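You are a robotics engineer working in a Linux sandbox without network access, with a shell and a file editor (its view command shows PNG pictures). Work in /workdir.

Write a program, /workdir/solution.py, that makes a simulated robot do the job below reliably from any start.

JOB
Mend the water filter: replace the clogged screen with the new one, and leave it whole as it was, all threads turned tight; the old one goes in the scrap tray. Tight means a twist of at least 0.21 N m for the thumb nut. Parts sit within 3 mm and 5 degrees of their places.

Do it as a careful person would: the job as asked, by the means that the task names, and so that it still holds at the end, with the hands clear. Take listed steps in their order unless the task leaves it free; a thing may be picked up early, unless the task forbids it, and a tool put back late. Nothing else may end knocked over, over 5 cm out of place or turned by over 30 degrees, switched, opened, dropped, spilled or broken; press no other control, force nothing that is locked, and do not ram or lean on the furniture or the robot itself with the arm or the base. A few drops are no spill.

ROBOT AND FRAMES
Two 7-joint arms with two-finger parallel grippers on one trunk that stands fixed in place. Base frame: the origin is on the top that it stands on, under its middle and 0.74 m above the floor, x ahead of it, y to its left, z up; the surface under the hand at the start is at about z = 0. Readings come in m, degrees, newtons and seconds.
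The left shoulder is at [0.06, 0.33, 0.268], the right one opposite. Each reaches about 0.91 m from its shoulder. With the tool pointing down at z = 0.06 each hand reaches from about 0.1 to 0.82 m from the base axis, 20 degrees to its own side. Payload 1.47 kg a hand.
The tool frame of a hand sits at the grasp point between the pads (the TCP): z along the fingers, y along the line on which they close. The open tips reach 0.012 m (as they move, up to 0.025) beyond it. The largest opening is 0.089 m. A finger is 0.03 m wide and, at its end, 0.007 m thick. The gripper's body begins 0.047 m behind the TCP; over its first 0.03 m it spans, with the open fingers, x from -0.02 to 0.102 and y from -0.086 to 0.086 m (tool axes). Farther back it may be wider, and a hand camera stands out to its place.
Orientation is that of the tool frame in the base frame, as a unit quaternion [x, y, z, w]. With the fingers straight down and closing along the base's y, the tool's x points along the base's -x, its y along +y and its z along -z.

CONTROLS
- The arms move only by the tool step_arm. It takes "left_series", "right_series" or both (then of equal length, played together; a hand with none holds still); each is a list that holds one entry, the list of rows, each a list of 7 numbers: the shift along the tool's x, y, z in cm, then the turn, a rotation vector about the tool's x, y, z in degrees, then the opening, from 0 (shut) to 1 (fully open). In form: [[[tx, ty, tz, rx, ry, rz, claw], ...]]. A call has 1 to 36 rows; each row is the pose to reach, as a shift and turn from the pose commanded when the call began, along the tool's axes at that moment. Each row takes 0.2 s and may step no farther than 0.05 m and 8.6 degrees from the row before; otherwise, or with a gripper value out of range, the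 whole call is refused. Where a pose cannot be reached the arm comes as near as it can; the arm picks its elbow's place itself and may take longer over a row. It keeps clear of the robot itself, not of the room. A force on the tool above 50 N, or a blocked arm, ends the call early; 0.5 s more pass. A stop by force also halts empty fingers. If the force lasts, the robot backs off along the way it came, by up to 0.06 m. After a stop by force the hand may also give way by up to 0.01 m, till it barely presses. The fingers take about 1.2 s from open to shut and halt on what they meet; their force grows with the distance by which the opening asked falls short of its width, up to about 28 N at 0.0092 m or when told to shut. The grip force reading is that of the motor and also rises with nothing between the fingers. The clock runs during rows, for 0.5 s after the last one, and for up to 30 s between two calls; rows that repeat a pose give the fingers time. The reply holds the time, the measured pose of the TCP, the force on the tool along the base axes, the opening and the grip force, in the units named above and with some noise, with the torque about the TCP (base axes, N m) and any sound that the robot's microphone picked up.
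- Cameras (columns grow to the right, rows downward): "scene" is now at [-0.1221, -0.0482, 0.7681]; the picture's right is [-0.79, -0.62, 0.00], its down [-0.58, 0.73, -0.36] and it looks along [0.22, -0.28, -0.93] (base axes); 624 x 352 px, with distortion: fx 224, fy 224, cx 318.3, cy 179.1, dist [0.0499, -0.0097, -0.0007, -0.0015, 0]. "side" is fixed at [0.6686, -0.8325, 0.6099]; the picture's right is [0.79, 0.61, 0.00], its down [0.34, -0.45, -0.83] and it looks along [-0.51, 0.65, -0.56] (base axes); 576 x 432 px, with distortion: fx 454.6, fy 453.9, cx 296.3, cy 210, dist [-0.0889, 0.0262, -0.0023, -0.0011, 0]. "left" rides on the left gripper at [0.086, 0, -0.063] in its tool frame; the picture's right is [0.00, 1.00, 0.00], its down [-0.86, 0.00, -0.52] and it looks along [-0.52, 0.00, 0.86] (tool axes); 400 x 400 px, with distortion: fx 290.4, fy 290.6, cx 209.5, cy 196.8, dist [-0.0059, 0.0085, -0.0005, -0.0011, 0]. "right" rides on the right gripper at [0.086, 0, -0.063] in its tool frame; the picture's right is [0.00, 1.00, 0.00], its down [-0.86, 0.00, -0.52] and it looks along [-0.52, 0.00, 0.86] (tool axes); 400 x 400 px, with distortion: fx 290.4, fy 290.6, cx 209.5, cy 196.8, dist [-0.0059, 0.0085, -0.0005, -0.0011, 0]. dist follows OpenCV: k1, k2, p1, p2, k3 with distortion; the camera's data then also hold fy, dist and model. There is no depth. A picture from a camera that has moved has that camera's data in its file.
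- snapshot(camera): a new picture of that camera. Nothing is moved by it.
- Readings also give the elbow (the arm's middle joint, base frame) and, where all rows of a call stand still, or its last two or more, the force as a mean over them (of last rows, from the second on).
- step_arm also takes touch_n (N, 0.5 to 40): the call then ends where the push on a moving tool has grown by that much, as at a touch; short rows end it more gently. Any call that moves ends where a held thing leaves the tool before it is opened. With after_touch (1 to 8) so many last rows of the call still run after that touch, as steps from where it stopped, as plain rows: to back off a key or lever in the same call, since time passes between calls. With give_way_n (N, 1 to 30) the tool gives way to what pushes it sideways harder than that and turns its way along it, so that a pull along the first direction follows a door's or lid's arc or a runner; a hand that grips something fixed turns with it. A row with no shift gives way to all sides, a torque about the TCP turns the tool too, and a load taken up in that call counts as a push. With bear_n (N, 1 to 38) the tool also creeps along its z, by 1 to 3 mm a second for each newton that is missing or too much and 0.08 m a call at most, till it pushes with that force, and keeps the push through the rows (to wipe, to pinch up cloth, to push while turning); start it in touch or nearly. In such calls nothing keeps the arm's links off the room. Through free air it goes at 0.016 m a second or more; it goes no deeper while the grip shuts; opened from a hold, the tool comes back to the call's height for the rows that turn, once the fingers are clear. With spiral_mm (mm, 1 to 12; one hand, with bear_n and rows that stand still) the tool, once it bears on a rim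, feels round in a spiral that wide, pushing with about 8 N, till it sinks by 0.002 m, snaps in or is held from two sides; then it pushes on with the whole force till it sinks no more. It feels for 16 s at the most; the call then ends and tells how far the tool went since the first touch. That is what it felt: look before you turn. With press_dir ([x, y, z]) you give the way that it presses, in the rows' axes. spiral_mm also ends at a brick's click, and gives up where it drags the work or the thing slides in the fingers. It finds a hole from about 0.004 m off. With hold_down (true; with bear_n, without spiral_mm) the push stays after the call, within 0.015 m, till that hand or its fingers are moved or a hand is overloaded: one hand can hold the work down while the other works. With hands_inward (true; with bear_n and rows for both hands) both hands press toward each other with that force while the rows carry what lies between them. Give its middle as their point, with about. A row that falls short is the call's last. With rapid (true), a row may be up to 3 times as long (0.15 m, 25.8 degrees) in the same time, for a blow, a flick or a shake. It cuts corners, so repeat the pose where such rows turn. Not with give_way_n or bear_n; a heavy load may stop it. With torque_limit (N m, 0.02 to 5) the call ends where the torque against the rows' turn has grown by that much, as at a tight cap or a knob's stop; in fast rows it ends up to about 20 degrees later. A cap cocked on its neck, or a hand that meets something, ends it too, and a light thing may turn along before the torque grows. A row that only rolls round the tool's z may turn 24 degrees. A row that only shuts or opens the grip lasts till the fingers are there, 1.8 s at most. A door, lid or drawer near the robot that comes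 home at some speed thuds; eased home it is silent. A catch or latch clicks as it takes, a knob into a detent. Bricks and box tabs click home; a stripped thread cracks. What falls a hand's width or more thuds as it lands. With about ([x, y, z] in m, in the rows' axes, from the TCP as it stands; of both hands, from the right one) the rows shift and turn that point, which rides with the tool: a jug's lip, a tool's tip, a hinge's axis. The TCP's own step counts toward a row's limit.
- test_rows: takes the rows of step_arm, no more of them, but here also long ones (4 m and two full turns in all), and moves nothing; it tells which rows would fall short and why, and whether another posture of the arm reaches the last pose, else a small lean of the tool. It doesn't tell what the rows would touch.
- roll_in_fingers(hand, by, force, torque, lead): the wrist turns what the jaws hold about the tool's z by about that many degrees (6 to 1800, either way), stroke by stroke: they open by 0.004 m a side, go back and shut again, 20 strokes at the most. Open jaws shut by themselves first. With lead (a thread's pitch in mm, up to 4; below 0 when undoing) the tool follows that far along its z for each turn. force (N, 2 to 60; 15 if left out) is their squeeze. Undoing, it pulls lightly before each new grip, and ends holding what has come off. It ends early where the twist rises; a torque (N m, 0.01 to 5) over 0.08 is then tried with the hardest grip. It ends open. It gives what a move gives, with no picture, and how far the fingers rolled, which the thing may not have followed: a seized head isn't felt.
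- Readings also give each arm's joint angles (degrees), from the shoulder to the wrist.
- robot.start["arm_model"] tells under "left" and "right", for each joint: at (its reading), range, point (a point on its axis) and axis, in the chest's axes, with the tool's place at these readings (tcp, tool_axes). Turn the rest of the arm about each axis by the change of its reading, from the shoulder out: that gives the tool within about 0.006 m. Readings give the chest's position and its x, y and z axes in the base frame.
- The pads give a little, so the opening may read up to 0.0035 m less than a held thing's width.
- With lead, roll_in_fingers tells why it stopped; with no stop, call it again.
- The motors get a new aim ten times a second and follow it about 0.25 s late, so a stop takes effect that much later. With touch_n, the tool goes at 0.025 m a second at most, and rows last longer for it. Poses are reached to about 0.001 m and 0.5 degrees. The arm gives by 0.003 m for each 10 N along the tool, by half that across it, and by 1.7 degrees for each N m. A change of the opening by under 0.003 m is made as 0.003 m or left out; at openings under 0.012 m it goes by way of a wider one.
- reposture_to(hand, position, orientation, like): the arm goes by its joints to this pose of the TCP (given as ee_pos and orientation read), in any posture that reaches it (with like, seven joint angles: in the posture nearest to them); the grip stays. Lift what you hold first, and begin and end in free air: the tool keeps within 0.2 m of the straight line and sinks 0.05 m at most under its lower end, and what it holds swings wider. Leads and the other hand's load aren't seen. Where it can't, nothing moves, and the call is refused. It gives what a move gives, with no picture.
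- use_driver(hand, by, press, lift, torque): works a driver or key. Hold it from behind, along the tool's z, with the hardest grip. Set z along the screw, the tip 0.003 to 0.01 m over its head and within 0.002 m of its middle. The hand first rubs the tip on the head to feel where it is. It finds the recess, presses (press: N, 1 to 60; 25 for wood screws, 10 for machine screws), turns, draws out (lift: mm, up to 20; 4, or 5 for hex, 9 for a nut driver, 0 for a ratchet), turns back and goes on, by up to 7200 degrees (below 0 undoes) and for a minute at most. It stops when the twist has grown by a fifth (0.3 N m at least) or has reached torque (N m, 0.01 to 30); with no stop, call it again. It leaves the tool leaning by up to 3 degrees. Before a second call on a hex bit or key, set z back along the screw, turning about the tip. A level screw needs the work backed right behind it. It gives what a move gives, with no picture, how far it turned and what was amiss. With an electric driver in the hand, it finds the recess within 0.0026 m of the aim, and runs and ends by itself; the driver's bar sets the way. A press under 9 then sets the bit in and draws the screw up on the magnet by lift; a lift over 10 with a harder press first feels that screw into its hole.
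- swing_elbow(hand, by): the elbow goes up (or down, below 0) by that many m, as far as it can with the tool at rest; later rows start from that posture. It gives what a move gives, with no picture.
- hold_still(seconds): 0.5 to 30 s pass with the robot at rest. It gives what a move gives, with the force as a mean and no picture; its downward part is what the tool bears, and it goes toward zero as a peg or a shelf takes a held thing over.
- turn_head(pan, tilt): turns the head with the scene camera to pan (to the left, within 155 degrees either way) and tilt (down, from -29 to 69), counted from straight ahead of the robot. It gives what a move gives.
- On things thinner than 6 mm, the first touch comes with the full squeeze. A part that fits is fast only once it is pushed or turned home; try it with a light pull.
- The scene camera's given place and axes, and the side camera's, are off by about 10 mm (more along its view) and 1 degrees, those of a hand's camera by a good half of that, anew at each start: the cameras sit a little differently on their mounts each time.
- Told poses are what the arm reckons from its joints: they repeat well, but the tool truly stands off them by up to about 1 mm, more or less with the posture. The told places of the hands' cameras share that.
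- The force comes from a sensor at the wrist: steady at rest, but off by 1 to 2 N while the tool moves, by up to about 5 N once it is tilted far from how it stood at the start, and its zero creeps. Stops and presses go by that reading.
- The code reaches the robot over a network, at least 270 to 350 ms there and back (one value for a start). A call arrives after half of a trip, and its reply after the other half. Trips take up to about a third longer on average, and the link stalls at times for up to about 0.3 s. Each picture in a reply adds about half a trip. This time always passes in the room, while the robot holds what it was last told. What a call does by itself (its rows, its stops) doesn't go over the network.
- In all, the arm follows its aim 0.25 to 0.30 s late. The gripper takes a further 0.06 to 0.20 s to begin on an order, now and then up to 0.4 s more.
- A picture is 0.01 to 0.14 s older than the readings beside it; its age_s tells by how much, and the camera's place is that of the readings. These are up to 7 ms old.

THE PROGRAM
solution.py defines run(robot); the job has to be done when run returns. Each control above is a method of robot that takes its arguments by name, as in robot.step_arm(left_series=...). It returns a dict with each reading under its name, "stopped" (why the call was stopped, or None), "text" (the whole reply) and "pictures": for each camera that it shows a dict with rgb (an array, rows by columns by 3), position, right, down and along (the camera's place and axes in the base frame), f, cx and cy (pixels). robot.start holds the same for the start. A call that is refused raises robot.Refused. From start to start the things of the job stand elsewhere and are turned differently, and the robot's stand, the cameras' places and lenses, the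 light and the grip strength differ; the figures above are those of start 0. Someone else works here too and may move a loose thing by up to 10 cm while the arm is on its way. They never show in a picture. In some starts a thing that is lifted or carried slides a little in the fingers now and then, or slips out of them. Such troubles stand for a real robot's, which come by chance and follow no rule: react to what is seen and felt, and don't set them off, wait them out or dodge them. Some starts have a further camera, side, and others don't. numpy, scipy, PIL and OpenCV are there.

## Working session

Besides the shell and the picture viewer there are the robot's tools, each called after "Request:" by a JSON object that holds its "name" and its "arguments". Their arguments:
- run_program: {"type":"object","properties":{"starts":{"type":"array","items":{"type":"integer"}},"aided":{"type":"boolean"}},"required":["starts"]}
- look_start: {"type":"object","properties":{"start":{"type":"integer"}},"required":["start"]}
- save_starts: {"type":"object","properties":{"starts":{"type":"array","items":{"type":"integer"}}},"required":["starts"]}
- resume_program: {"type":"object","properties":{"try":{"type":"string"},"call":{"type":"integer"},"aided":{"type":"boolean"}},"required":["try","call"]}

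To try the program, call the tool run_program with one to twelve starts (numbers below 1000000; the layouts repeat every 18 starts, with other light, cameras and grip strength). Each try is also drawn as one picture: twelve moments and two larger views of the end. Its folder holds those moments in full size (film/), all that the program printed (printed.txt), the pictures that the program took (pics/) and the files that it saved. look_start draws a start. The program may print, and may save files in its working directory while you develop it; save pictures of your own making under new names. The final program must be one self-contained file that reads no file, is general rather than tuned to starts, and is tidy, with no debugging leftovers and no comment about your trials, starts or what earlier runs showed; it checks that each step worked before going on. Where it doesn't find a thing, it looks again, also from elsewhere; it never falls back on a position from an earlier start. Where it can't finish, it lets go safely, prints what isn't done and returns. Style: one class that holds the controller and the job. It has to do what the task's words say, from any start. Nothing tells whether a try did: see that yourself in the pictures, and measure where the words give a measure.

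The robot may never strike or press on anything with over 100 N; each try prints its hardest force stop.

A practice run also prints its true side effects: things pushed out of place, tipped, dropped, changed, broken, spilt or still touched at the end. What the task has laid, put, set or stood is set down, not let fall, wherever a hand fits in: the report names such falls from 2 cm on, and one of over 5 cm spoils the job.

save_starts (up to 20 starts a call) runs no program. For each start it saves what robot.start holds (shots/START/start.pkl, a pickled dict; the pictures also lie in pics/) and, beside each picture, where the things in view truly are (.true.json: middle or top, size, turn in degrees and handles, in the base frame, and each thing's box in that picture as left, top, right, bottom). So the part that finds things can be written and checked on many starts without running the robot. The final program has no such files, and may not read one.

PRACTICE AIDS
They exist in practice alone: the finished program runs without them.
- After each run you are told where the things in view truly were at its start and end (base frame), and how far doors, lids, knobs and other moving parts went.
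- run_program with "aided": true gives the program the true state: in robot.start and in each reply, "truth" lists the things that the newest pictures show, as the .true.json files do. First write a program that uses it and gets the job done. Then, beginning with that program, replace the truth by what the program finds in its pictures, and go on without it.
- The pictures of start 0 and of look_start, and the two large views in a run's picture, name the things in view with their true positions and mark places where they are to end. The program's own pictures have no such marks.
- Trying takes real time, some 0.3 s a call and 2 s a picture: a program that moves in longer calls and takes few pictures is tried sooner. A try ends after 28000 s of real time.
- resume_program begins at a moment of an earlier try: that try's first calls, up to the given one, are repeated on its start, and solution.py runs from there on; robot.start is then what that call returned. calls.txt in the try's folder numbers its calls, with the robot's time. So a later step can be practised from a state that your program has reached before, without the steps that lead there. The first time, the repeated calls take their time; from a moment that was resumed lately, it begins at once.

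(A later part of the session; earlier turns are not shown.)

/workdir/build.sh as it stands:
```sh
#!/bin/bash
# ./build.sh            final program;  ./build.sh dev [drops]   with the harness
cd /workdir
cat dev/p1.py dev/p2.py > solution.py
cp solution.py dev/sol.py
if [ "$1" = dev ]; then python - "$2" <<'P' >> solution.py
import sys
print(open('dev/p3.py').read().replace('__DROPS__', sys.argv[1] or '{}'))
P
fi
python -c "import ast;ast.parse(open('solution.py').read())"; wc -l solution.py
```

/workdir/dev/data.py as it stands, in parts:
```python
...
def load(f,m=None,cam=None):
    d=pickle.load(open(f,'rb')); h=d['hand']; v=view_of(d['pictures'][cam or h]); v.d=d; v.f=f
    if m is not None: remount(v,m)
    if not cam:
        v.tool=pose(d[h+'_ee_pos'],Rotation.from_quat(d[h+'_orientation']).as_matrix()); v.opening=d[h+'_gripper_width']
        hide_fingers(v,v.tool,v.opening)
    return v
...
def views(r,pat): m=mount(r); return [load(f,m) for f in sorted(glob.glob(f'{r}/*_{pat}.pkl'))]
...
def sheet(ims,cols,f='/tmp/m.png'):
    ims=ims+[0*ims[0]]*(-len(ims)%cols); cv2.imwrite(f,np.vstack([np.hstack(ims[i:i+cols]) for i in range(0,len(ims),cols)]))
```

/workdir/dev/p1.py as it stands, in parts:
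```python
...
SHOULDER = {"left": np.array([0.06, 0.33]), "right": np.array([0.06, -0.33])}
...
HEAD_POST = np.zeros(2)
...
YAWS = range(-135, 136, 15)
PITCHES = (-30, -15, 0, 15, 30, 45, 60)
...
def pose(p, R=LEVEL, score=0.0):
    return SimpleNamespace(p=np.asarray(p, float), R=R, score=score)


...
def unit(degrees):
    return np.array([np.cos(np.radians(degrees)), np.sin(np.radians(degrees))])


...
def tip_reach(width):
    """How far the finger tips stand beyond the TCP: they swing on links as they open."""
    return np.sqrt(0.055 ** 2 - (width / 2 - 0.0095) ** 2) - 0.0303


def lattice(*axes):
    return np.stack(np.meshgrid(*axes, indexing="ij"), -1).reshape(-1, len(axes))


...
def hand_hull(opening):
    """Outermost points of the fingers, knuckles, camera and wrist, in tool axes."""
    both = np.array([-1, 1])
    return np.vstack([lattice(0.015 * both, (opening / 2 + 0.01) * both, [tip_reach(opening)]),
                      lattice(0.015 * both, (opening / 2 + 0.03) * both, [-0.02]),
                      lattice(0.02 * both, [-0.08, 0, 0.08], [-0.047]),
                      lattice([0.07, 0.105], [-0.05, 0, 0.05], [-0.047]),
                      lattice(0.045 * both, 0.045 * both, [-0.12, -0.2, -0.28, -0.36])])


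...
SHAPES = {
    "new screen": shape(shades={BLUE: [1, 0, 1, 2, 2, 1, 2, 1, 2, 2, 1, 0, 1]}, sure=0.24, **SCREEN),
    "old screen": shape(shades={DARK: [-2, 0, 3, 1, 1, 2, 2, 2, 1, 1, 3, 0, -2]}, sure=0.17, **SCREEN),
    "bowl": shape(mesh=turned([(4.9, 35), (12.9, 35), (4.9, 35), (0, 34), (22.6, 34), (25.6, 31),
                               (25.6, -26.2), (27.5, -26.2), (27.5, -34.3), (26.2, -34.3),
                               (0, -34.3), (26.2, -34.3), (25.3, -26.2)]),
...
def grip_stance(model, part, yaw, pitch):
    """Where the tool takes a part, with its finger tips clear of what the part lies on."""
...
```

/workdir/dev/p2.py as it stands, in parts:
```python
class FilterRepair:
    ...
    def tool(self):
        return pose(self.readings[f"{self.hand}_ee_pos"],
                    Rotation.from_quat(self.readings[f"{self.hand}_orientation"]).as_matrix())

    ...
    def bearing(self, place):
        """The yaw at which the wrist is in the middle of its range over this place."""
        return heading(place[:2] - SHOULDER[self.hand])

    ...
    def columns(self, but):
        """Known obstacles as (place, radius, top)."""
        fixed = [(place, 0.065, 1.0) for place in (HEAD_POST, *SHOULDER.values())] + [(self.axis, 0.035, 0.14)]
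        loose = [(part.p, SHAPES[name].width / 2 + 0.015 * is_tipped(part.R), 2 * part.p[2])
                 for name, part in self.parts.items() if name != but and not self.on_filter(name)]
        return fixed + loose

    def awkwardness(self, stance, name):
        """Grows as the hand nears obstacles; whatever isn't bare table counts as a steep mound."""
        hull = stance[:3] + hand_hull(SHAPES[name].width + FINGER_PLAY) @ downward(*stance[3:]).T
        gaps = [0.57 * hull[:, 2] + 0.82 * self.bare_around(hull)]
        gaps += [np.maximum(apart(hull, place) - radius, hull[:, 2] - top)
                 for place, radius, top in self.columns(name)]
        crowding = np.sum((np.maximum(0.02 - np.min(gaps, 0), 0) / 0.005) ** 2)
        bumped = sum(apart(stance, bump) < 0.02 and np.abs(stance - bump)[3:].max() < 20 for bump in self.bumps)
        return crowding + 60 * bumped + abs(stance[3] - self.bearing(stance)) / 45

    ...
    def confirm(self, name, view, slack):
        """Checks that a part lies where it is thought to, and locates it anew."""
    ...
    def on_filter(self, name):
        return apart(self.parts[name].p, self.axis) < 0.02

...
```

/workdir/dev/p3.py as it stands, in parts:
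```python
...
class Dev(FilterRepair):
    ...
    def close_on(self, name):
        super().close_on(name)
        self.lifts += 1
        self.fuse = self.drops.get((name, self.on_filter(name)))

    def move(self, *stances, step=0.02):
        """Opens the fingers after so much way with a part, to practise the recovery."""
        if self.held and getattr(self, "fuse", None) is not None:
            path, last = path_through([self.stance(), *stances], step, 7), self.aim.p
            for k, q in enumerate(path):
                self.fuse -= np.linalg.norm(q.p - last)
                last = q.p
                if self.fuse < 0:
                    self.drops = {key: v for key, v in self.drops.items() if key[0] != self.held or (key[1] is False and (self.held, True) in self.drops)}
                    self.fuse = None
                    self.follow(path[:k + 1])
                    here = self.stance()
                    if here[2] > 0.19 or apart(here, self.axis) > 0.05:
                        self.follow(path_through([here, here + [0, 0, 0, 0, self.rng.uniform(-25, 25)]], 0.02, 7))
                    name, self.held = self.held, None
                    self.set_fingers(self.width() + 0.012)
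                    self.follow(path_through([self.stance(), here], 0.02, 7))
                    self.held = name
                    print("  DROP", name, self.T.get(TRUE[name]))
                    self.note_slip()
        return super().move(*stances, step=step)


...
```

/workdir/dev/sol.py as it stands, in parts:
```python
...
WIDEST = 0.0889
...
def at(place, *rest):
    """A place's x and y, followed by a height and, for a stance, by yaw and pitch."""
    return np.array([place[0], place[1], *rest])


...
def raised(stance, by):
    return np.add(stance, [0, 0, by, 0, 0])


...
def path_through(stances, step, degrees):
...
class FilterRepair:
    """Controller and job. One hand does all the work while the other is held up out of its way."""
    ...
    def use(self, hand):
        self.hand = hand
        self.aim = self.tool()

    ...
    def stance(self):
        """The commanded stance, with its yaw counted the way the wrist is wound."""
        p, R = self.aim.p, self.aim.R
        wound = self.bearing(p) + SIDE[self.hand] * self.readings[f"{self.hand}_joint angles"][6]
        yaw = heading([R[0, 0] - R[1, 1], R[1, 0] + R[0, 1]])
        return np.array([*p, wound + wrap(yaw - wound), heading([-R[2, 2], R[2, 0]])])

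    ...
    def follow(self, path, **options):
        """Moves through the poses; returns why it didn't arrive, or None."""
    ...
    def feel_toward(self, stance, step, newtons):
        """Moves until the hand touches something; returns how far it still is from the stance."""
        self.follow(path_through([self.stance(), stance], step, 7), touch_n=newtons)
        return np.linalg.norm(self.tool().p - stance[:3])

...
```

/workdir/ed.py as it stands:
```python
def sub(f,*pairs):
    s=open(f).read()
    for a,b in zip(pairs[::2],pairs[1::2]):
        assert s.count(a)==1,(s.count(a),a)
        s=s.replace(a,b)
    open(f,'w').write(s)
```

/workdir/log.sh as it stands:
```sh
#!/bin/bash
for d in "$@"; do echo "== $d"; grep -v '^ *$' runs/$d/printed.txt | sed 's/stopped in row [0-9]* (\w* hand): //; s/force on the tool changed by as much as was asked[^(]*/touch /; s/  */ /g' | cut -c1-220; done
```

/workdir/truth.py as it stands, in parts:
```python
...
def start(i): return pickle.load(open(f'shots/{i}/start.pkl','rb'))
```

View /tmp/m.png

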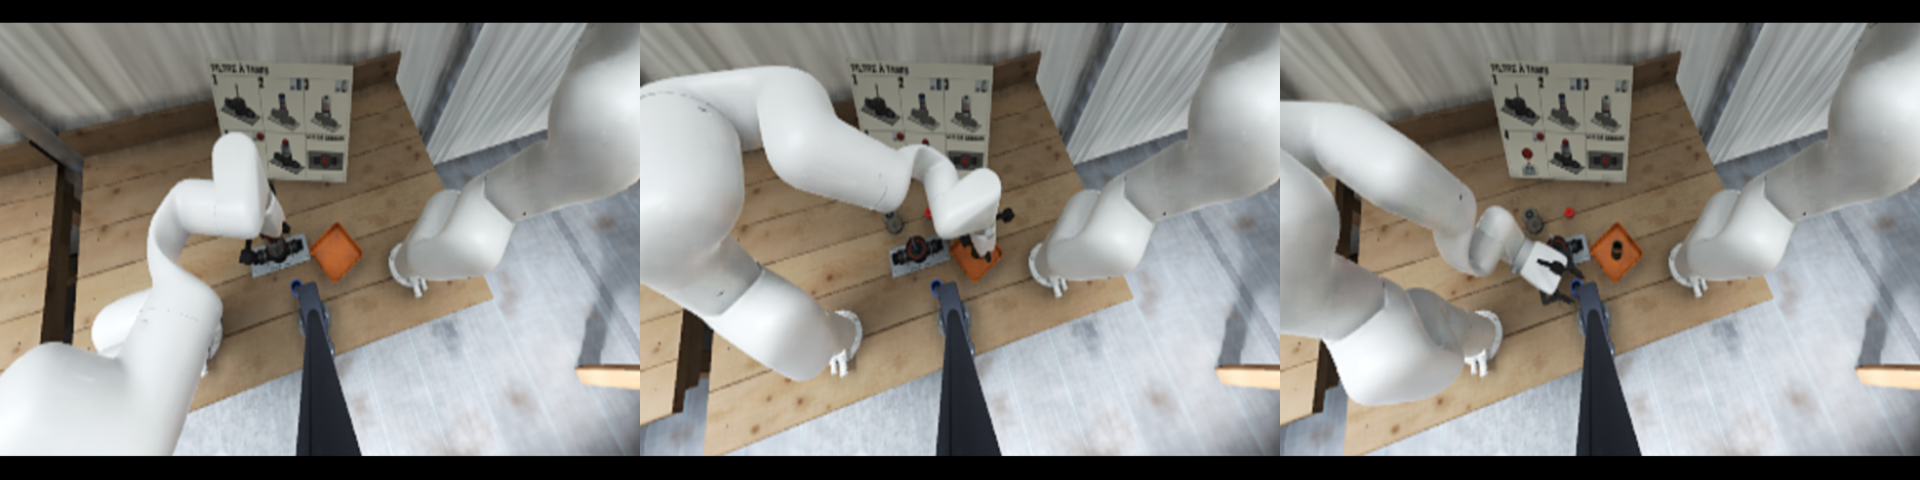

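```bash
cd /workdir && grep -n -i "new" runs/008_start26/printed.txt | cut -c1-200 | head; cp dev/sol.py solution.py && cat >> solution.py <<'E'

def run(robot):
    j = FilterRepair(robot); j.readings.update(robot.hold_still(seconds=0.5)); j.use("left"); j.claw = 0.06/WIDEST
    j.axis = np.array([0.205,0.065])
    s = j.stance(); print(s)
    j.feel_toward(at(s,0.0944,*s[3:]),0.005,4)
    print(j.readings["text"])
    for k in range(5):
        j.follow(path_through([j.stance(), raised(j.stance(), -0.002)],0.002,7))
        print(j.stance().round(4), j.readings["left_wrist_force"], j.readings["left_torque"], j.readings["stopped"])
        if np.linalg.norm(j.readings["left_wrist_force"])>8: break
    robot.snapshot(camera="scene")
    if "side" in robot.start.get("pictures",{}): robot.snapshot(camera="side")
E
```

```text
(no output)
```

Request:
{"name": "resume_program", "arguments": {"try": "017_start2024", "call": 71}}

```text
start 2024: the program ran to its end; ended at 407 s after 7 calls; force stops 0; side effects: none; picture: runs/018_start2024/film.png
truly, at the start (base frame, m): new screen middle [0.087, 0.029, 0.031], turned 9.0 degrees; filter bowl middle [0.205, 0.065, 0.083], turned -90.0 degrees; thumb nut middle [0.205, 0.065, 0.128], turned -90.0 degrees; clogged screen middle [0.205, 0.065, 0.079], turned -90.0 degrees; scrap tray top [0.153, -0.113, 0.004], turned -65.0 degrees; leaflet middle [0.522, -0.048, 0.133], turned -109.0 degrees; scrap tray middle [0.153, -0.113, 0.015], turned -65.0 degrees
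truly, at the end (base frame, m): new screen middle [0.087, 0.029, 0.031], turned 9.0 degrees; filter bowl middle [0.315, 0.125, 0.035], turned -52.0 degrees; thumb nut middle [0.315, 0.005, 0.01], turned 173.0 degrees; clogged screen middle [0.153, -0.116, 0.035], turned -107.0 degrees; scrap tray top [0.153, -0.113, 0.004], turned -65.0 degrees; scrap tray middle [0.153, -0.113, 0.015], turned -65.0 degrees; leaflet middle [0.522, -0.048, 0.133], turned -109.0 degrees
[ 9.95000000e-02  3.41000000e-02  2.11200000e-01 -1.59933759e+02
  4.48532218e+01]
clock: 399.3
left_ee_pos: [0.0993, 0.0341, 0.1047]
left_orientation: [-0.16, 0.911, -0.064, -0.375]
left_wrist_force: [-0.3, -0.5, -0.3]
left_torque: [0.05, 0.0, -0.06]
left_gripper_width: 0.0599
left_grasp_force: 0.1
left_joint angles: [66.6, -10.1, -11.8, 156.7, 49.5, 59.2, -141.0]
left_elbow: [0.0691, 0.3349, 0.566]
right_ee_pos: [0.3612, -0.0997, 1.0]
right_orientation: [0.0, 0.463, 0.539, 0.704]
right_wrist_force: [0.3, -0.3, 0.3]
right_torque: [-0.05, 0.0, 0.04]
right_gripper_width: 0.0887
right_grasp_force: 0.1
right_joint angles: [40.6, -18.2, -3.9, 78.9, -10.9, -5.8, -132.4]
right_elbow: [0.0311, -0.36, 0.5631]
left joints allow a turn about the tool's z of: [30.0, -320.0]
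chest position: [0.0002, 0.0, 0.268]
chest axes: [[1.0, 0.0, 0.0], [0.0, 1.0, 0.0], [0.0, 0.0, 1.0]]
head pan, tilt: [-15.3, 68.7]
stopped in row 24 (left hand): the force on the tool changed by as much as was asked; the commanded pose now lies on the row's line, as far along as the tool got
[ 9.930000e-02  3.380000e-02  1.033000e-01 -1.599338e+02  4.485320e+01] [-0.9, -0.4, 2.1] [0.09, -0.25, -0.01] None
[ 9.970000e-02  3.370000e-02  1.022000e-01 -1.598982e+02  4.373460e+01] [-2.3, 0.6, 5.1] [0.14, -0.61, 0.09] None
[ 9.970000e-02  3.370000e-02  1.007000e-01 -1.598982e+02  4.373460e+01] [-2.1, -1.2, 6.7] [0.3, -0.74, -0.09] None
[ 9.970000e-02  3.320000e-02  9.950000e-02 -1.602051e+02  4.284080e+01] [-3.2, -0.9, 8.1] [0.29, -0.95, 0.0] None
```

```bash
cd /workdir && ./log.sh 008_start26 | cut -c1-200 | sed -n '1,60p' | grep -v '^ *$' | awk 'NR>12' | head -24; cat > /tmp/a.py <<'E'
import sys; sys.path.insert(0,'dev')
from data import *
r='runs/008_start26'
ims=[]
for v in views(r,'*_new'):
    im=v.rgb.astype(np.uint8)[:,:,::-1].copy(); cv2.putText(im,v.f[-16:-4],(5,20),0,0.7,(0,255,0),2); ims.append(im); print(v.f,v.tool.p,v.d['T']['new screen']['centre'],v.d['T']['new screen']['tilt'],v.d['left_wrist_force'],v.opening)
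sheet(ims[:4],4)
E
python /tmp/a.py
```

```text
go 46.5 [0.2047, 0.0655, 0.1461] yaw -133 F [0.2, -0.2, 0.1] Tz 0.01 w 0.0452 0.0 j7 -77.7 
grip 48.2 [0.205, 0.0652, 0.1464] yaw -133 F [1.6, -0.9, 0.5] Tz 0.06 w 0.032 28.1 j7 -77.7 in [ 0. -0. 18.] tilt 0 c [0.205, 0.065, 0.128] yaw -90.0
roll 117.7 [0.2048, 0.065, 0.1502] yaw 147 F [0.3, -0.5, 0.0] Tz 0.0 w 0.0481 0.1 j7 172.1 in [ 0. 0. 19.] tilt 0 c [0.205, 0.065, 0.131] yaw -169.0 fingers rolled: -1000.0 strokes: 6
roll 182.4 [0.2046, 0.0648, 0.1524] yaw 147 F [0.6, -0.7, 0.1] Tz 0.0 w 0.0481 0.0 j7 172.8 in [-0. 0. 18.] tilt 0 c [0.205, 0.065, 0.134] yaw -168.0 fingers rolled: -720.0 strokes: 5
roll 229.7 [0.2052, 0.0648, 0.1592] yaw 148 F [0.6, -0.4, -0.5] Tz 0.0 w 0.0317 28.2 j7 169.5 in [ 0. 0. 18.] tilt 1 c [0.205, 0.065, 0.141] yaw 13.0 fingers rolled: -540.0 strokes: 4 stopped: it has 
go 231.9 [0.205, 0.0652, 0.1755] yaw 148 F [0.6, -0.7, -0.2] Tz 0.0 w 0.0317 27.8 j7 169.9 in [ 0. 1. 18.] tilt 1 c [0.205, 0.066, 0.157] yaw 13.0
go 234.3 [0.2046, 0.0647, 0.2101] yaw 148 F [0.3, -0.7, -0.2] Tz 0.0 w 0.0317 27.6 j7 168.4 in [-0. 0. 18.] tilt 1 c [0.205, 0.065, 0.192] yaw 13.0
spot [0.305 0.065] 0.06300000000000017
spot [ 0.305 -0.025] 0.06000000000000008
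go 241.7 [0.3052, -0.0249, 0.2098] yaw -55 F [0.5, -0.1, -0.1] Tz -0.01 w 0.0317 28.5 j7 -4.3 in [ 0. 0. 19.] tilt 1 c [0.305, -0.025, 0.191] yaw 170.0
go 245.3 [0.3052, -0.0252, 0.0406] yaw -56 F [0.3, -0.7, 0.1] Tz 0.0 w 0.0317 28.0 j7 13.1 in [-0. 0. 19.] tilt 1 c [0.305, -0.025, 0.022] yaw 169.0
go 249.0 [0.3055, -0.0258, 0.0283] yaw -56 F [0.4, -0.3, 0.9] Tz 0.0 w 0.0317 27.9 j7 14.9 in [ 0. -0. 18.] tilt 1 c [0.306, -0.026, 0.01] yaw 169.0 the touch 
grip 250.8 [0.3056, -0.0258, 0.0282] yaw -56 F [0.6, -0.6, 0.3] Tz 0.0 w 0.052 0.0 j7 14.9 in [ 0. -0. 18.] tilt 0 c [0.306, -0.026, 0.01] yaw 169.0
go 252.9 [0.3058, -0.0254, 0.0891] yaw -56 F [0.5, -0.5, 0.0] Tz 0.0 w 0.052 0.0 j7 5.8 
go 256.2 [0.3056, -0.0251, 0.2102] yaw -56 F [0.4, -0.4, 0.2] Tz 0.0 w 0.052 0.1 j7 -4.7 
grip 258.1 [0.3056, -0.025, 0.21] yaw -56 F [0.5, -0.4, 0.2] Tz 0.0 w 0.0887 0.0 j7 -4.7 
go 260.8 [0.2055, 0.0653, 0.2091] yaw -61 F [0.8, -0.8, -0.7] Tz 0.0 w 0.0887 0.2 j7 -18.9 
go 262.7 [0.2055, 0.0656, 0.1598] yaw -62 F [0.7, -0.4, 0.2] Tz 0.0 w 0.0887 0.1 j7 -19.7 
grip 265.0 [0.2056, 0.0656, 0.1599] yaw -62 F [0.5, -0.4, 0.0] Tz 0.0 w 0.0799 0.0 j7 -19.7 
go 268.7 [0.2048, 0.0654, 0.1033] yaw -62 F [0.4, -0.6, 0.2] Tz 0.0 w 0.0799 0.0 j7 -18.8 
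grip 271.2 [0.2048, 0.0654, 0.1035] yaw -62 F [0.5, -0.6, 0.6] Tz 0.0 w 0.052 27.5 j7 -18.8 in [ 0. -0. 21.] tilt 0 c [0.205, 0.065, 0.083] yaw -90.0
go 274.5 [0.2049, 0.0656, 0.1297] yaw -62 F [0.5, -0.5, -0.5] Tz 0.0 w 0.052 26.8 j7 -19.2 in [ 0. 0. 21.] tilt 0 c [0.205, 0.065, 0.109] yaw -90.0
go 277.6 [0.2048, 0.0654, 0.2103] yaw -62 F [0.6, -0.5, -0.6] Tz 0.0 w 0.052 27.3 j7 -19.7 in [ 0. -0. 20.] tilt 0 c [0.205, 0.065, 0.19] yaw -90.0
go 280.5 [0.3054, 0.0647, 0.2102] yaw -47 F [0.4, -0.7, -0.4] Tz 0.0 w 0.052 27.3 j7 -11.9 in [ 0. -1. 20.] tilt 0 c [0.306, 0.065, 0.19] yaw -76.0
runs/008_start26/027_far_new.pkl [0.0871 0.0294 0.2101] [0.087, 0.029, 0.031] 0 [0.4, -0.5, 0.2] 0.0887
runs/008_start26/028_see_new.pkl [0.0871 0.0287 0.1048] [0.087, 0.029, 0.031] 0 [0.5, -0.6, 0.0] 0.0887
runs/008_start26/029_held_new.pkl [0.0873 0.0289 0.0546] [0.087, 0.029, 0.031] 0 [0.3, -0.4, 0.3] 0.0356
runs/008_start26/030_held_new.pkl [0.2056 0.0647 0.2098] [0.206, 0.065, 0.186] 1 [0.5, -0.6, 0.0] 0.0356
runs/008_start26/031_held_new.pkl [0.2044 0.0654 0.1253] [0.204, 0.065, 0.102] 1 [0.5, -0.4, -0.1] 0.0356
runs/008_start26/032_on_new.pkl [0.205  0.0651 0.1567] [0.206, 0.065, 0.079] 0 [0.5, -0.6, -0.2] 0.0605
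```

View /tmp/m.png

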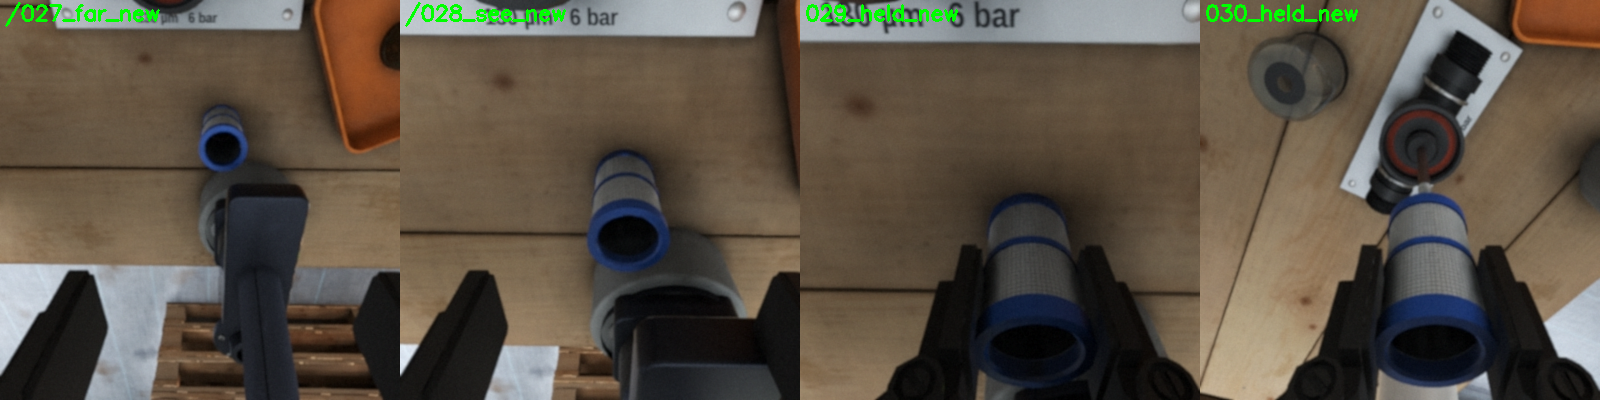

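```bash
cd /workdir && python - <<'E'
from ed import sub
sub('dev/p1.py',
'''    both = np.array([-1, 1])
    return np.vstack([lattice(0.015 * both, (opening / 2 + 0.01) * both, [tip_reach(opening)]),
                      lattice(0.015 * both, (opening / 2 + 0.03) * both, [-0.02]),
                      lattice(0.02 * both, [-0.08, 0, 0.08], [-0.047]),
                      lattice([0.07, 0.105], [-0.05, 0, 0.05], [-0.047]),
                      lattice(0.045 * both, 0.045 * both, [-0.12, -0.2, -0.28, -0.36])])
''','''    both = np.array([-1, 1])
    wrist = [at(0.058 * unit(side), -z) for side, z in lattice(range(0, 360, 30), np.arange(0.095, 0.37, 0.03))]
    return np.vstack([lattice(0.015 * both, (opening / 2 + 0.01) * both, [tip_reach(opening)]),
                      lattice(0.015 * both, (opening / 2 + 0.03) * both, [-0.02]),
                      lattice(0.02 * both, np.linspace(-0.08, 0.08, 5), [-0.047]),
                      lattice([0.07, 0.105], [-0.05, 0, 0.05], [-0.047]), wrist])
''')
sub('dev/p2.py',
'''        fixed = [(place, 0.065, 1.0) for place in (HEAD_POST, *SHOULDER.values())] + [(self.axis, 0.035, 0.14)]
''','''        fixed = [(SHOULDER["left"], 0.065, 1.0), (SHOULDER["right"], 0.065, 1.0),
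                 (HEAD_POST, 0.02, 1.0), (HEAD_POST, 0.065, 0.115), (self.axis, 0.03, 0.14)]
''',
'''        crowding = np.sum((np.maximum(0.02 - np.min(gaps, 0), 0) / 0.005) ** 2)
''','''        crowding = np.sum((np.maximum(0.02 - np.min(gaps, 1), 0) / 0.003) ** 2)
''')
E
./build.sh dev; cat > /tmp/a.py <<'E'
import sys,json; sys.path.insert(0,'dev')
from data import *
for s in range(18):
    T={}
    for f in glob.glob(f'shots/{s}/**/*.true.json',recursive=True):
        L=json.load(open(f)); L=L if isinstance(L,list) else L.get('things',L)
        T.update({t['name']:t for t in L if 'centre' in t})
    if 'new screen' not in T: print(s,'?'); continue
    j=FilterRepair(SimpleNamespace(start={})); j.axis=np.array(T['thumb nut']['centre'][:2]); j.hand='left' if j.axis[1]>0 else 'right'; j.ground=np.ones((300,300),np.float32)
    name='new screen'; model=SHAPES[name]; part=pose(T[name]['centre']); b=j.bearing(part.p); O=[]
    for yaw,pitch in lattice(b+np.array(YAWS),PITCHES):
        st=grip_stance(model,part,yaw,pitch); O.append((round(30*(pitch!=0)+abs(pitch)/5+j.awkwardness(st,name)),round(yaw),round(yaw-b),int(pitch)))
    O.sort(); print(s,j.hand,part.p[:2],j.axis,O[:3] if O[0][0]>5 else O[0], [o for o in O if o[3]==0][0])
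E
python /tmp/a.py
```

```text
1307 solution.py
0 right [ 0.248 -0.092] [ 0.24  -0.233] (0, 37, -15, 0) (0, 37, -15, 0)
1 left [0.082 0.121] [0.205 0.165] [(21, -69, 15, 0), (38, -189, -105, 0), (40, -189, -105, 15)] (21, -69, 15, 0)
2 left [0.095 0.086] [0.205 0.065] [(26, 53, 135, 0), (29, 38, 120, 0), (57, 38, 120, -15)] (26, 53, 135, 0)
3 left [0.181 0.216] [0.205 0.065] (0, -28, 15, 0) (0, -28, 15, 0)
4 right [ 0.091 -0.066] [ 0.24  -0.163] (2, -22, -105, 0) (2, -22, -105, 0)
5 left [0.403 0.366] [0.262 0.184] (0, -9, -15, 0) (0, -9, -15, 0)
6 left [0.364 0.168] [0.205 0.065] (0, -43, -15, 0) (0, -43, -15, 0)
7 right [ 0.101 -0.056] [ 0.24  -0.233] (2, -24, -105, 0) (2, -24, -105, 0)
8 left [0.087 0.029] [0.205 0.065] [(70, 5, 90, 0), (113, 5, 90, -15), (128, -145, -60, 15)] (70, 5, 90, 0)
9 right [ 0.11  -0.077] [ 0.24  -0.163] (2, -26, -105, 0) (2, -26, -105, 0)
10 left [0.267 0.262] [0.191 0.113] (0, -33, -15, 0) (0, -33, -15, 0)
11 right [0.147 0.02 ] [ 0.24  -0.163] (1, 16, -60, 0) (1, 16, -60, 0)
12 right [ 0.35  -0.129] [ 0.24  -0.163] (0, 20, -15, 0) (0, 20, -15, 0)
13 right [0.217 0.003] [ 0.24  -0.233] (0, 50, -15, 0) (0, 50, -15, 0)
14 right [0.174 0.017] [ 0.24  -0.163] (0, 57, -15, 0) (0, 57, -15, 0)
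15 left [0.095 0.15 ] [0.205 0.065] (2, -184, -105, 0) (2, -184, -105, 0)
16 left [0.309 0.258] [0.205 0.065] (0, -31, -15, 0) (0, -31, -15, 0)
17 left [0.064 0.089] [0.205 0.065] (3, 46, 135, 0) (3, 46, 135, 0)
```

```bash
cd /workdir && python - <<'E'
from ed import sub
sub('dev/p3.py',
'''        self.fuse = self.drops.get((name, self.on_filter(name)))
''','''        self.key = (name, bool(self.on_filter(name)))
        self.fuse = self.drops.get(self.key)
''',
'''                    self.drops = {key: v for key, v in self.drops.items() if key[0] != self.held or (key[1] is False and (self.held, True) in self.drops)}
''','''                    self.drops.pop(self.key)
''')
E
./build.sh dev 'lambda rng: {("nut", bool(rng.integers(2))): rng.uniform(0.03,0.3), ("bowl", bool(rng.integers(2))): rng.uniform(0.03,0.3), ("old screen", True): rng.uniform(0.05,0.27), ("new screen", False): rng.uniform(0.03,0.3)}'
```

```text
1308 solution.py
```

Request:
{"name": "run_program", "arguments": {"starts": [1,2,8,17,0,12], "aided": true}}

```text
start 1: the program ran to its end; ended at 1980 s after 576 calls; force stops 0; side effects: none; picture: runs/019_start1/film.png
truly, at the start (base frame, m): new screen middle [0.082, 0.121, 0.031], turned -163.0 degrees; filter bowl middle [0.205, 0.165, 0.083], turned -90.0 degrees; thumb nut middle [0.205, 0.165, 0.128], turned -90.0 degrees; clogged screen middle [0.205, 0.165, 0.079], turned -90.0 degrees; scrap tray top [0.177, -0.018, 0.004], turned -82.0 degrees; leaflet middle [0.486, 0.127, 0.133], turned -79.0 degrees; scrap tray middle [0.177, -0.018, 0.015], turned -82.0 degrees
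truly, at the end (base frame, m):

start 2: the program ran to its end; ended at 928 s after 265 calls; force stops 0; side effects: filter clogged on the floor; filter clogged was dropped, not set down; picture: runs/019_start2/film.png
truly, at the start (base frame, m): new screen middle [0.095, 0.086, 0.031], turned -38.0 degrees; filter bowl middle [0.205, 0.065, 0.083], turned -90.0 degrees; thumb nut middle [0.205, 0.065, 0.128], turned -90.0 degrees; clogged screen middle [0.205, 0.065, 0.079], turned -90.0 degrees; scrap tray top [0.117, -0.168, 0.004], turned -111.0 degrees; leaflet middle [0.545, 0.022, 0.133], turned -95.0 degrees
truly, at the end (base frame, m): new screen middle [0.095, 0.086, 0.031], turned -38.0 degrees; filter bowl middle [0.314, -0.045, 0.035], turned -85.0 degrees; thumb nut middle [0.327, 0.062, 0.01], turned -179.0 degrees; clogged screen middle [0.321, -0.508, -0.722], turned 118.0 degrees; scrap tray top [0.117, -0.17, 0.004], turned -112.0 degrees; leaflet middle [0.554, 0.021, 0.133], turned -96.0 degrees

start 8: the program ran to its end; ended at 879 s after 243 calls; force stops 2, the hardest at 50 N; side effects: filter clogged was dropped, not set down; picture: runs/019_start8/film.png
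truly, at the start (base frame, m): new screen middle [0.087, 0.029, 0.031], turned 9.0 degrees; filter bowl middle [0.205, 0.065, 0.083], turned -90.0 degrees; thumb nut middle [0.205, 0.065, 0.128], turned -90.0 degrees; clogged screen middle [0.205, 0.065, 0.079], turned -90.0 degrees; scrap tray top [0.153, -0.113, 0.004], turned -65.0 degrees; leaflet middle [0.522, -0.048, 0.133], turned -109.0 degrees; scrap tray middle [0.153, -0.113, 0.015], turned -65.0 degrees
truly, at the end (base frame, m): new screen middle [0.077, 0.03, 0.031], turned 12.0 degrees; filter bowl middle [0.315, -0.045, 0.035], turned -84.0 degrees; thumb nut middle [0.329, 0.062, 0.01], turned -172.0 degrees; clogged screen middle [0.15, 0.049, 0.018], turned -176.0 degrees; scrap tray top [0.153, -0.113, 0.004], turned -65.0 degrees; scrap tray middle [0.153, -0.113, 0.015], turned -65.0 degrees; leaflet middle [0.522, -0.048, 0.133], turned -109.0 degrees

start 17: the program ran to its end; ended at 799 s after 219 calls; force stops 0; side effects: filter clogged was dropped, not set down; picture: runs/019_start17/film.png
truly, at the start (base frame, m): new screen middle [0.064, 0.089, 0.031], turned -166.0 degrees; filter bowl middle [0.205, 0.065, 0.083], turned -90.0 degrees; thumb nut middle [0.205, 0.065, 0.128], turned -90.0 degrees; clogged screen middle [0.205, 0.065, 0.079], turned -90.0 degrees; scrap tray top [0.146, -0.096, 0.004], turned -113.0 degrees; leaflet middle [0.526, 0.147, 0.133], turned -82.0 degrees
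truly, at the end (base frame, m): new screen middle [0.071, 0.081, 0.031], turned -168.0 degrees; filter bowl middle [0.315, -0.046, 0.035], turned -85.0 degrees; thumb nut middle [0.325, 0.064, 0.01], turned 180.0 degrees; clogged screen middle [0.1, 0.112, 0.018], turned -161.0 degrees; scrap tray top [0.146, -0.096, 0.004], turned -113.0 degrees; scrap tray middle [0.146, -0.096, 0.015], turned -113.0 degrees

start 0: the program ran to its end; ended at 1135 s after 287 calls; force stops 0; side effects: none; picture: runs/019_start0/film.png
truly, at the start (base frame, m): new screen middle [0.248, -0.092, 0.031], turned -126.0 degrees; filter bowl middle [0.24, -0.233, 0.083], turned -45.0 degrees; thumb nut middle [0.24, -0.233, 0.128], turned -45.0 degrees; clogged screen middle [0.24, -0.233, 0.079], turned -45.0 degrees; scrap tray top [0.441, -0.352, 0.004], turned -61.0 degrees; leaflet middle [0.364, 0.064, 0.133], turned -35.0 degrees; scrap tray middle [0.441, -0.352, 0.015], turned -61.0 degrees
truly, at the end (base frame, m): new screen middle [0.241, -0.233, 0.079], turned 36.0 degrees; filter bowl middle [0.241, -0.233, 0.083], turned -92.0 degrees; thumb nut middle [0.24, -0.233, 0.128], turned -85.0 degrees; clogged screen middle [0.447, -0.353, 0.022], turned -92.0 degrees; scrap tray top [0.443, -0.351, 0.004], turned -60.0 degrees; scrap tray middle [0.443, -0.351, 0.015], turned -60.0 degrees; leaflet middle [0.364, 0.064, 0.133], turned -35.0 degrees

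start 12: the program ran to its end; ended at 911 s after 240 calls; force stops 0; side effects: filter clogged was dropped, not set down; picture: runs/019_start12/film.png
truly, at the start (base frame, m): new screen middle [0.35, -0.129, 0.031], turned 33.0 degrees; filter bowl middle [0.24, -0.163, 0.083], turned -45.0 degrees; thumb nut middle [0.24, -0.163, 0.128], turned -45.0 degrees; clogged screen middle [0.24, -0.163, 0.079], turned -45.0 degrees; scrap tray top [0.301, -0.323, 0.004], turned -67.0 degrees; leaflet middle [0.485, 0.045, 0.133], turned -53.0 degrees; scrap tray middle [0.301, -0.323, 0.015], turned -67.0 degrees
truly, at the end (base frame, m): new screen middle [0.448, -0.198, 0.017], turned 48.0 degrees; filter bowl middle [0.409, -0.222, 0.035], turned -71.0 degrees; thumb nut middle [0.28, -0.042, 0.01], turned -127.0 degrees; clogged screen middle [0.297, -0.339, 0.022], turned 98.0 degrees; scrap tray top [0.304, -0.329, 0.004], turned -67.0 degrees; leaflet middle [0.485, 0.045, 0.133], turned -53.0 degrees; scrap tray middle [0.304, -0.329, 0.015], turned -67.0 degrees
```

```bash
cd /workdir && cat > log2.sh <<'E'
#!/bin/bash
./log.sh "$1" | grep -v 'choose.* 170\. \| confirm.*moved 0\.[0-9]$\| held \|^ *[0-9.]* \[.*\(touch (\|bear_n\)\| turn \| height \| threaded\| mount' | sed "s/{'name': '[a-z ]*', 'centre': //; s/, 'size'.*'tilt'/ tilt/; s/, 'foot_top.*//" | cut -c1-150
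E
chmod +x log2.sh; ./log2.sh 019_start8 | head -70; ./log2.sh 019_start17 | sed -n '/bowl off/,$p' | head -40
```

```text
== 019_start8
Done: find the filter.
 new screen at [87.1 29.3 31. ] lean 0 az 0 score 0.37 | err [ 0.1 0.3 -0. ] tilt 0 tray [ 153.5 -117.3]
Done: find the tray and the new screen.
 choose nut [325. 65.2 28.3 -45. 0. ] rel 0 cost 4 awk 0 tests 1
 SLID 9 nut [ 0.3 -0. 18.4] 0 -> [-1.9 -0. 10.4] 3 | true [ 0.1 -0.4 9.9] tilt 1 pitch 0
 choose nut [326.2 64.1 20.4 -45. 3.1] rel 0 cost 4 awk 0 tests 1
 confirm 11 nut at [328.6 62.3 9.9] lean 0 az 0 score 0.69 | err [-0.4 0.3 -0.1] tilt 0 moved 4.3
Done: take the nut off.
 choose bowl [315.1 -44.8 54.7 -55.8 -0.1] rel 0 cost 5 awk 0 tests 1
Done: take the bowl off.
 choose old screen [ 153.5 -117.2 59.8 -78.2 0.1] rel 0 cost 0 awk 0 tests 1
 DROP old screen [0.15, 0.049, 0.018] tilt: 90
Trying again: the old screen slipped out of the fingers.
 sighting 14 old screen at [150.6 40.5 31. ] lean 0 az 0 score 0.18 | err [ 0.6 -8.5 13. ] tilt 90
 examine 17 old screen at [151.1 50.2 18. ] lean 90 az 96 score 0.21 | err [ 1.1 1.2 -0. ] tilt 90
 choose old screen [150.6 55.1 36.3 -84.4 15. ] rel -13 cost 33 awk 341 tests 1
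 408.7 [150. 53.7 106. -84.4 15. ] F [0.8, -0.2, 1.2] w 0.0601 ['touch_n'] the touch 
Trying again: the hand didn't get down to the old screen.
 choose old screen [150. 54.8 36.3 94.6 -15. ] rel 166 cost 38 awk 343 tests 1
 428.8 [150.5 55.1 107. 94.6 -15. ] F [0.0, 0.1, 1.0] w 0.0601 ['touch_n'] the force on the tool passed its limit at 50 N (the reading 
Trying again: the hand didn't get down to the old screen.
 choose old screen [151.4 40.4 34.4 -85.7 -30. ] rel -13 cost 39 awk 375 tests 1
 453.3 [151.2 40.8 80.8 -85.7 -30. ] F [0.4, -0.1, 2.2] w 0.0601 ['touch_n'] the touch 
Trying again: the hand didn't get down to the old screen.
 choose old screen [151.1 41.1 34.4 94. 30. ] rel 167 cost 36 awk 376 tests 1
 confirm 22 old screen at [151.1 56.4 18. ] lean 90 az 94 score 0.27 | err [ 1.1 7.4 -0. ] tilt 90 moved 5.8
 confirm 23 old screen at [150.5 58.5 18. ] lean 90 az 96 score 0.19 | err [ 0.5 9.5 -0. ] tilt 90 moved 2.2
 478.5 [151.7 47. 80.5 94. 30. ] F [0.1, -0.3, 2.2] w 0.0601 ['touch_n'] the touch 
Trying again: the hand didn't get down to the old screen.
 choose old screen [150.5 58.5 37. -83.8 0. ] rel -12 cost 0 awk 411 tests 1
 confirm 24 old screen at [149.8 62.1 18. ] lean 90 az 95 score 0.20 | err [-0.2 13.1 -0. ] tilt 90 moved 3.7
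 499.2 [149.7 61.2 106.3 -83.8 0. ] F [0.7, 0.1, 0.7] w 0.0601 ['touch_n'] the touch 
Trying again: the hand didn't get down to the old screen.
 choose old screen [149.8 62.1 37. 94.7 0. ] rel 166 cost 0 awk 412 tests 1
 confirm 25 old screen at [150.3 61.1 18. ] lean 90 az 90 score 0.13 | err [ 0.3 12.1 -0. ] tilt 90 moved 1.1
 518.5 [150. 61. 106. 94.7 0. ] F [-0.4, 0.8, 1.6] w 0.0597 ['touch_n'] the touch 
Trying again: the hand didn't get down to the old screen.
 choose old screen [150.3 61.1 37. -89.9 0. ] rel -19 cost 0 awk 462 tests 1
 538.4 [149.5 61.5 106.1 -89.9 0. ] F [0.7, 0.1, 1.0] w 0.0601 ['touch_n'] the touch 
Trying again: the hand didn't get down to the old screen.
 choose old screen [149.6 61.6 37. 94.3 0. ] rel 166 cost 0 awk 467 tests 1
 confirm 27 old screen at [150.5 60.4 18. ] lean 90 az 90 score 0.13 | err [ 0.5 11.4 -0. ] tilt 90 moved 1.4
 557.9 [149.8 60.9 107. 94.3 0. ] F [0.7, -0.2, 0.7] w 0.0601 ['touch_n'] the force on the tool passed its limit at 50 N (the reading 
Trying again: the hand didn't get down to the old screen.
 choose old screen [150.5 60.4 37. -89.8 0. ] rel -18 cost 0 awk 531 tests 1
 confirm 28 old screen at [149.4 62.6 18. ] lean 90 az 96 score 0.19 | err [-0.6 13.6 -0. ] tilt 90 moved 2.5
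 577.5 [149.1 60.7 106. -89.8 0. ] F [0.5, 0.8, 1.8] w 0.0601 ['touch_n'] the touch 
Trying again: the hand didn't get down to the old screen.
 choose old screen [151.1 46.2 27.5 96.1 60. ] rel 168 cost 39 awk 441 tests 1
 confirm 29 old screen at [150.8 49.4 18. ] lean 90 az 94 score 0.29 | err [ 0.8 0.4 -0. ] tilt 90 moved 13.2
Trying again: the old screen isn't where it was.
 sighting 30 old screen at [84.5 28.8 31. ] lean 0 az 0 score 0.16 | err [-65.5 -20.2 13. ] tilt 90
 examine 33 old screen at [61.9 49.4 18. ] lean 90 az 82 score 0.10 | err [-88.1 0.4 -0. ] tilt 90
 sighting 36 old screen at [151.5 49.3 18. ] lean 90 az 94 score 0.27 | err [ 1.5 0.3 -0. ] tilt 90
 examine 39 old screen at [150.8 49.2 18. ] lean 90 az 94 score 0.20 | err [ 0.8 0.2 -0. ] tilt 90
 choose old screen [151.5 39.7 34.4 -86.1 -30. ] rel -14 cost 39 awk 439 tests 1
 confirm 41 old screen at [150.4 50.4 18. ] lean 90 az 94 score 0.30 | err [ 0.4 1.4 -0. ] tilt 90 moved 1.1
 705.1 [151.9 40.7 80.6 -86.1 -30. ] F [1.0, -0.3, 1.5] w 0.0601 ['touch_n'] the touch 
Trying again: the hand didn't get down to the old screen.
 choose old screen [151. 41. 34.4 93.9 30. ] rel 166 cost 36 awk 435 tests 1
 confirm 42 old screen at [150.5 56.2 18. ] lean 90 az 95 score 0.28 | err [ 0.5 7.2 -0. ] tilt 90 moved 5.8
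 confirm 43 old screen at [150.2 57.8 18. ] lean 90 az 95 score 0.19 | err [ 0.2 8.8 -0. ] tilt 90 moved 1.6
 730.7 [151.9 46.8 80.7 93.9 30. ] F [0.5, -0.3, 2.3] w 0.0601 ['touch_n'] the touch 
Trying again: the hand didn't get down to the old screen.
 choose old screen [151.5 41.4 27.5 94.7 60. ] rel 167 cost 39 awk 447 tests 1
 confirm 44 old screen at [150. 60.5 18. ] lean 90 az 96 score 0.19 | err [-0. 11.5 -0. ] tilt 90 moved 2.7
 751.3 [151. 44.2 73.9 94.7 60. ] F [1.2, -0.8, 1.6] w 0.0601 ['touch_n'] the touch 
Trying again: the hand didn't get down to the old screen.
 choose old screen [149.6 59.9 37. 93.1 0. ] rel 165 cost 0 awk 538 tests 1
Done: take the bowl off.
 choose old screen [ 147.8 -101. 58.9 -78.5 0. ] rel 0 cost 0 awk 0 tests 1
 DROP old screen [0.1, 0.112, 0.018] tilt: 90
Trying again: the old screen slipped out of the fingers.
 sighting 13 old screen at [207.5 -1. 31. ] lean 0 az 0 score 0.17 | err [ 107.5 -113. 13. ] tilt 90
 examine 16 old screen at [205.9 15. 24.3] lean 80 az 93 score 0.18 | err [105.9 -97. 6.3] tilt 90
 choose old screen [206.1 10.1 42.7 -86.8 -15. ] rel -21 cost 32 awk 35 tests 1
 confirm 18 old screen at [204.3 19.4 24.3] lean 80 az 97 score 0.12 | err [104.3 -92.6 6.3] tilt 90 moved 4.4
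Trying again: the old screen isn't where it was.
 sighting 19 old screen at [206.8 1.5 31. ] lean 0 az 0 score 0.16 | err [ 106.8 -110.5 13. ] tilt 90
 examine 22 old screen at [206. 14.8 23.6] lean 80 az 93 score 0.18 | err [106. -97.2 5.6] tilt 90
 choose old screen [206.2 9.8 42. -87.1 -15. ] rel -22 cost 32 awk 39 tests 1
 confirm 24 old screen at [205.6 9. 23.6] lean 80 az 96 score 0.16 | err [ 105.6 -103. 5.6] tilt 90 moved 5.5
Trying again: the old screen isn't where it was.
 sighting 25 old screen at [108.5 98.1 31. ] lean 0 az 0 score 0.16 | err [ 8.5 -13.9 13. ] tilt 90
 examine 28 old screen at [101.3 111.1 18. ] lean 90 az 108 score 0.23 | err [ 1.3 -0.9 -0. ] tilt 90
 choose old screen [ 101.3 111.1 37. -251.8 0. ] rel -172 cost 0 awk 194 tests 1
 confirm 29 old screen at [100.9 110.1 18. ] lean 90 az 109 score 0.20 | err [ 0.9 -1.9 -0. ] tilt 90 moved 1.0
 509.6 [ 100.8 110.3 83.9 -251.8 0. ] F [0.2, -0.5, 0.2] w 0.06 ['touch_n'] the touch 
Trying again: the hand didn't get down to the old screen.
 choose old screen [101.2 110.4 37. -72.2 0. ] rel 7 cost 0 awk 211 tests 1
 532.6 [101.5 110.6 83.8 -72.2 0. ] F [0.5, -0.6, 0.9] w 0.06 ['touch_n'] the touch 
Trying again: the hand didn't get down to the old screen.
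 choose old screen [ 101. 111.1 37. -250.7 0. ] rel -171 cost 0 awk 250 tests 1
 confirm 33 old screen at [101.4 110.1 18. ] lean 90 az 109 score 0.22 | err [ 1.4 -1.9 -0. ] tilt 90 moved 1.1
 555.5 [ 101.5 109.5 83.9 -250.7 0. ] F [0.4, -0.1, 1.2] w 0.06 ['touch_n'] the touch 
Trying again: the hand didn't get down to the old screen.
 choose old screen [100.8 110.2 37. -71.3 0. ] rel 8 cost 0 awk 270 tests 1
 confirm 35 old screen at [101.6 111. 18. ] lean 90 az 108 score 0.27 | err [ 1.6 -1. -0. ] tilt 90 moved 1.1
 578.4 [102. 110.8 84.1 -71.3 0. ] F [0.4, -0.5, 0.9] w 0.06 ['touch_n'] the touch 
Trying again: the hand didn't get down to the old screen.
 choose old screen [ 101.3 111.1 37. -250.7 0. ] rel -171 cost 0 awk 308 tests 1
 601.2 [ 102.2 110.2 83.7 -250.7 0. ] F [0.2, -0.6, 0.8] w 0.06 ['touch_n'] the touch 
Trying again: the hand didn't get down to the old screen.
 choose old screen [100.8 110.6 37. -71.8 0. ] rel 8 cost 0 awk 334 tests 1
 confirm 39 old screen at [101.7 110.9 18. ] lean 90 az 108 score 0.26 | err [ 1.7 -1.1 -0. ] tilt 90 moved 1.0
 624.2 [102.1 110.5 83.9 -71.8 0. ] F [0.3, -0.4, 1.1] w 0.06 ['touch_n'] the touch 
Trying again: the hand didn't get down to the old screen.
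 choose old screen [ 101.2 110.9 37. -250.7 0. ] rel -171 cost 0 awk 367 tests 1
 647.1 [ 101.5 109.9 83.8 -250.7 0. ] F [0.0, -0.6, 0.1] w 0.06 ['touch_n'] the touch 
```

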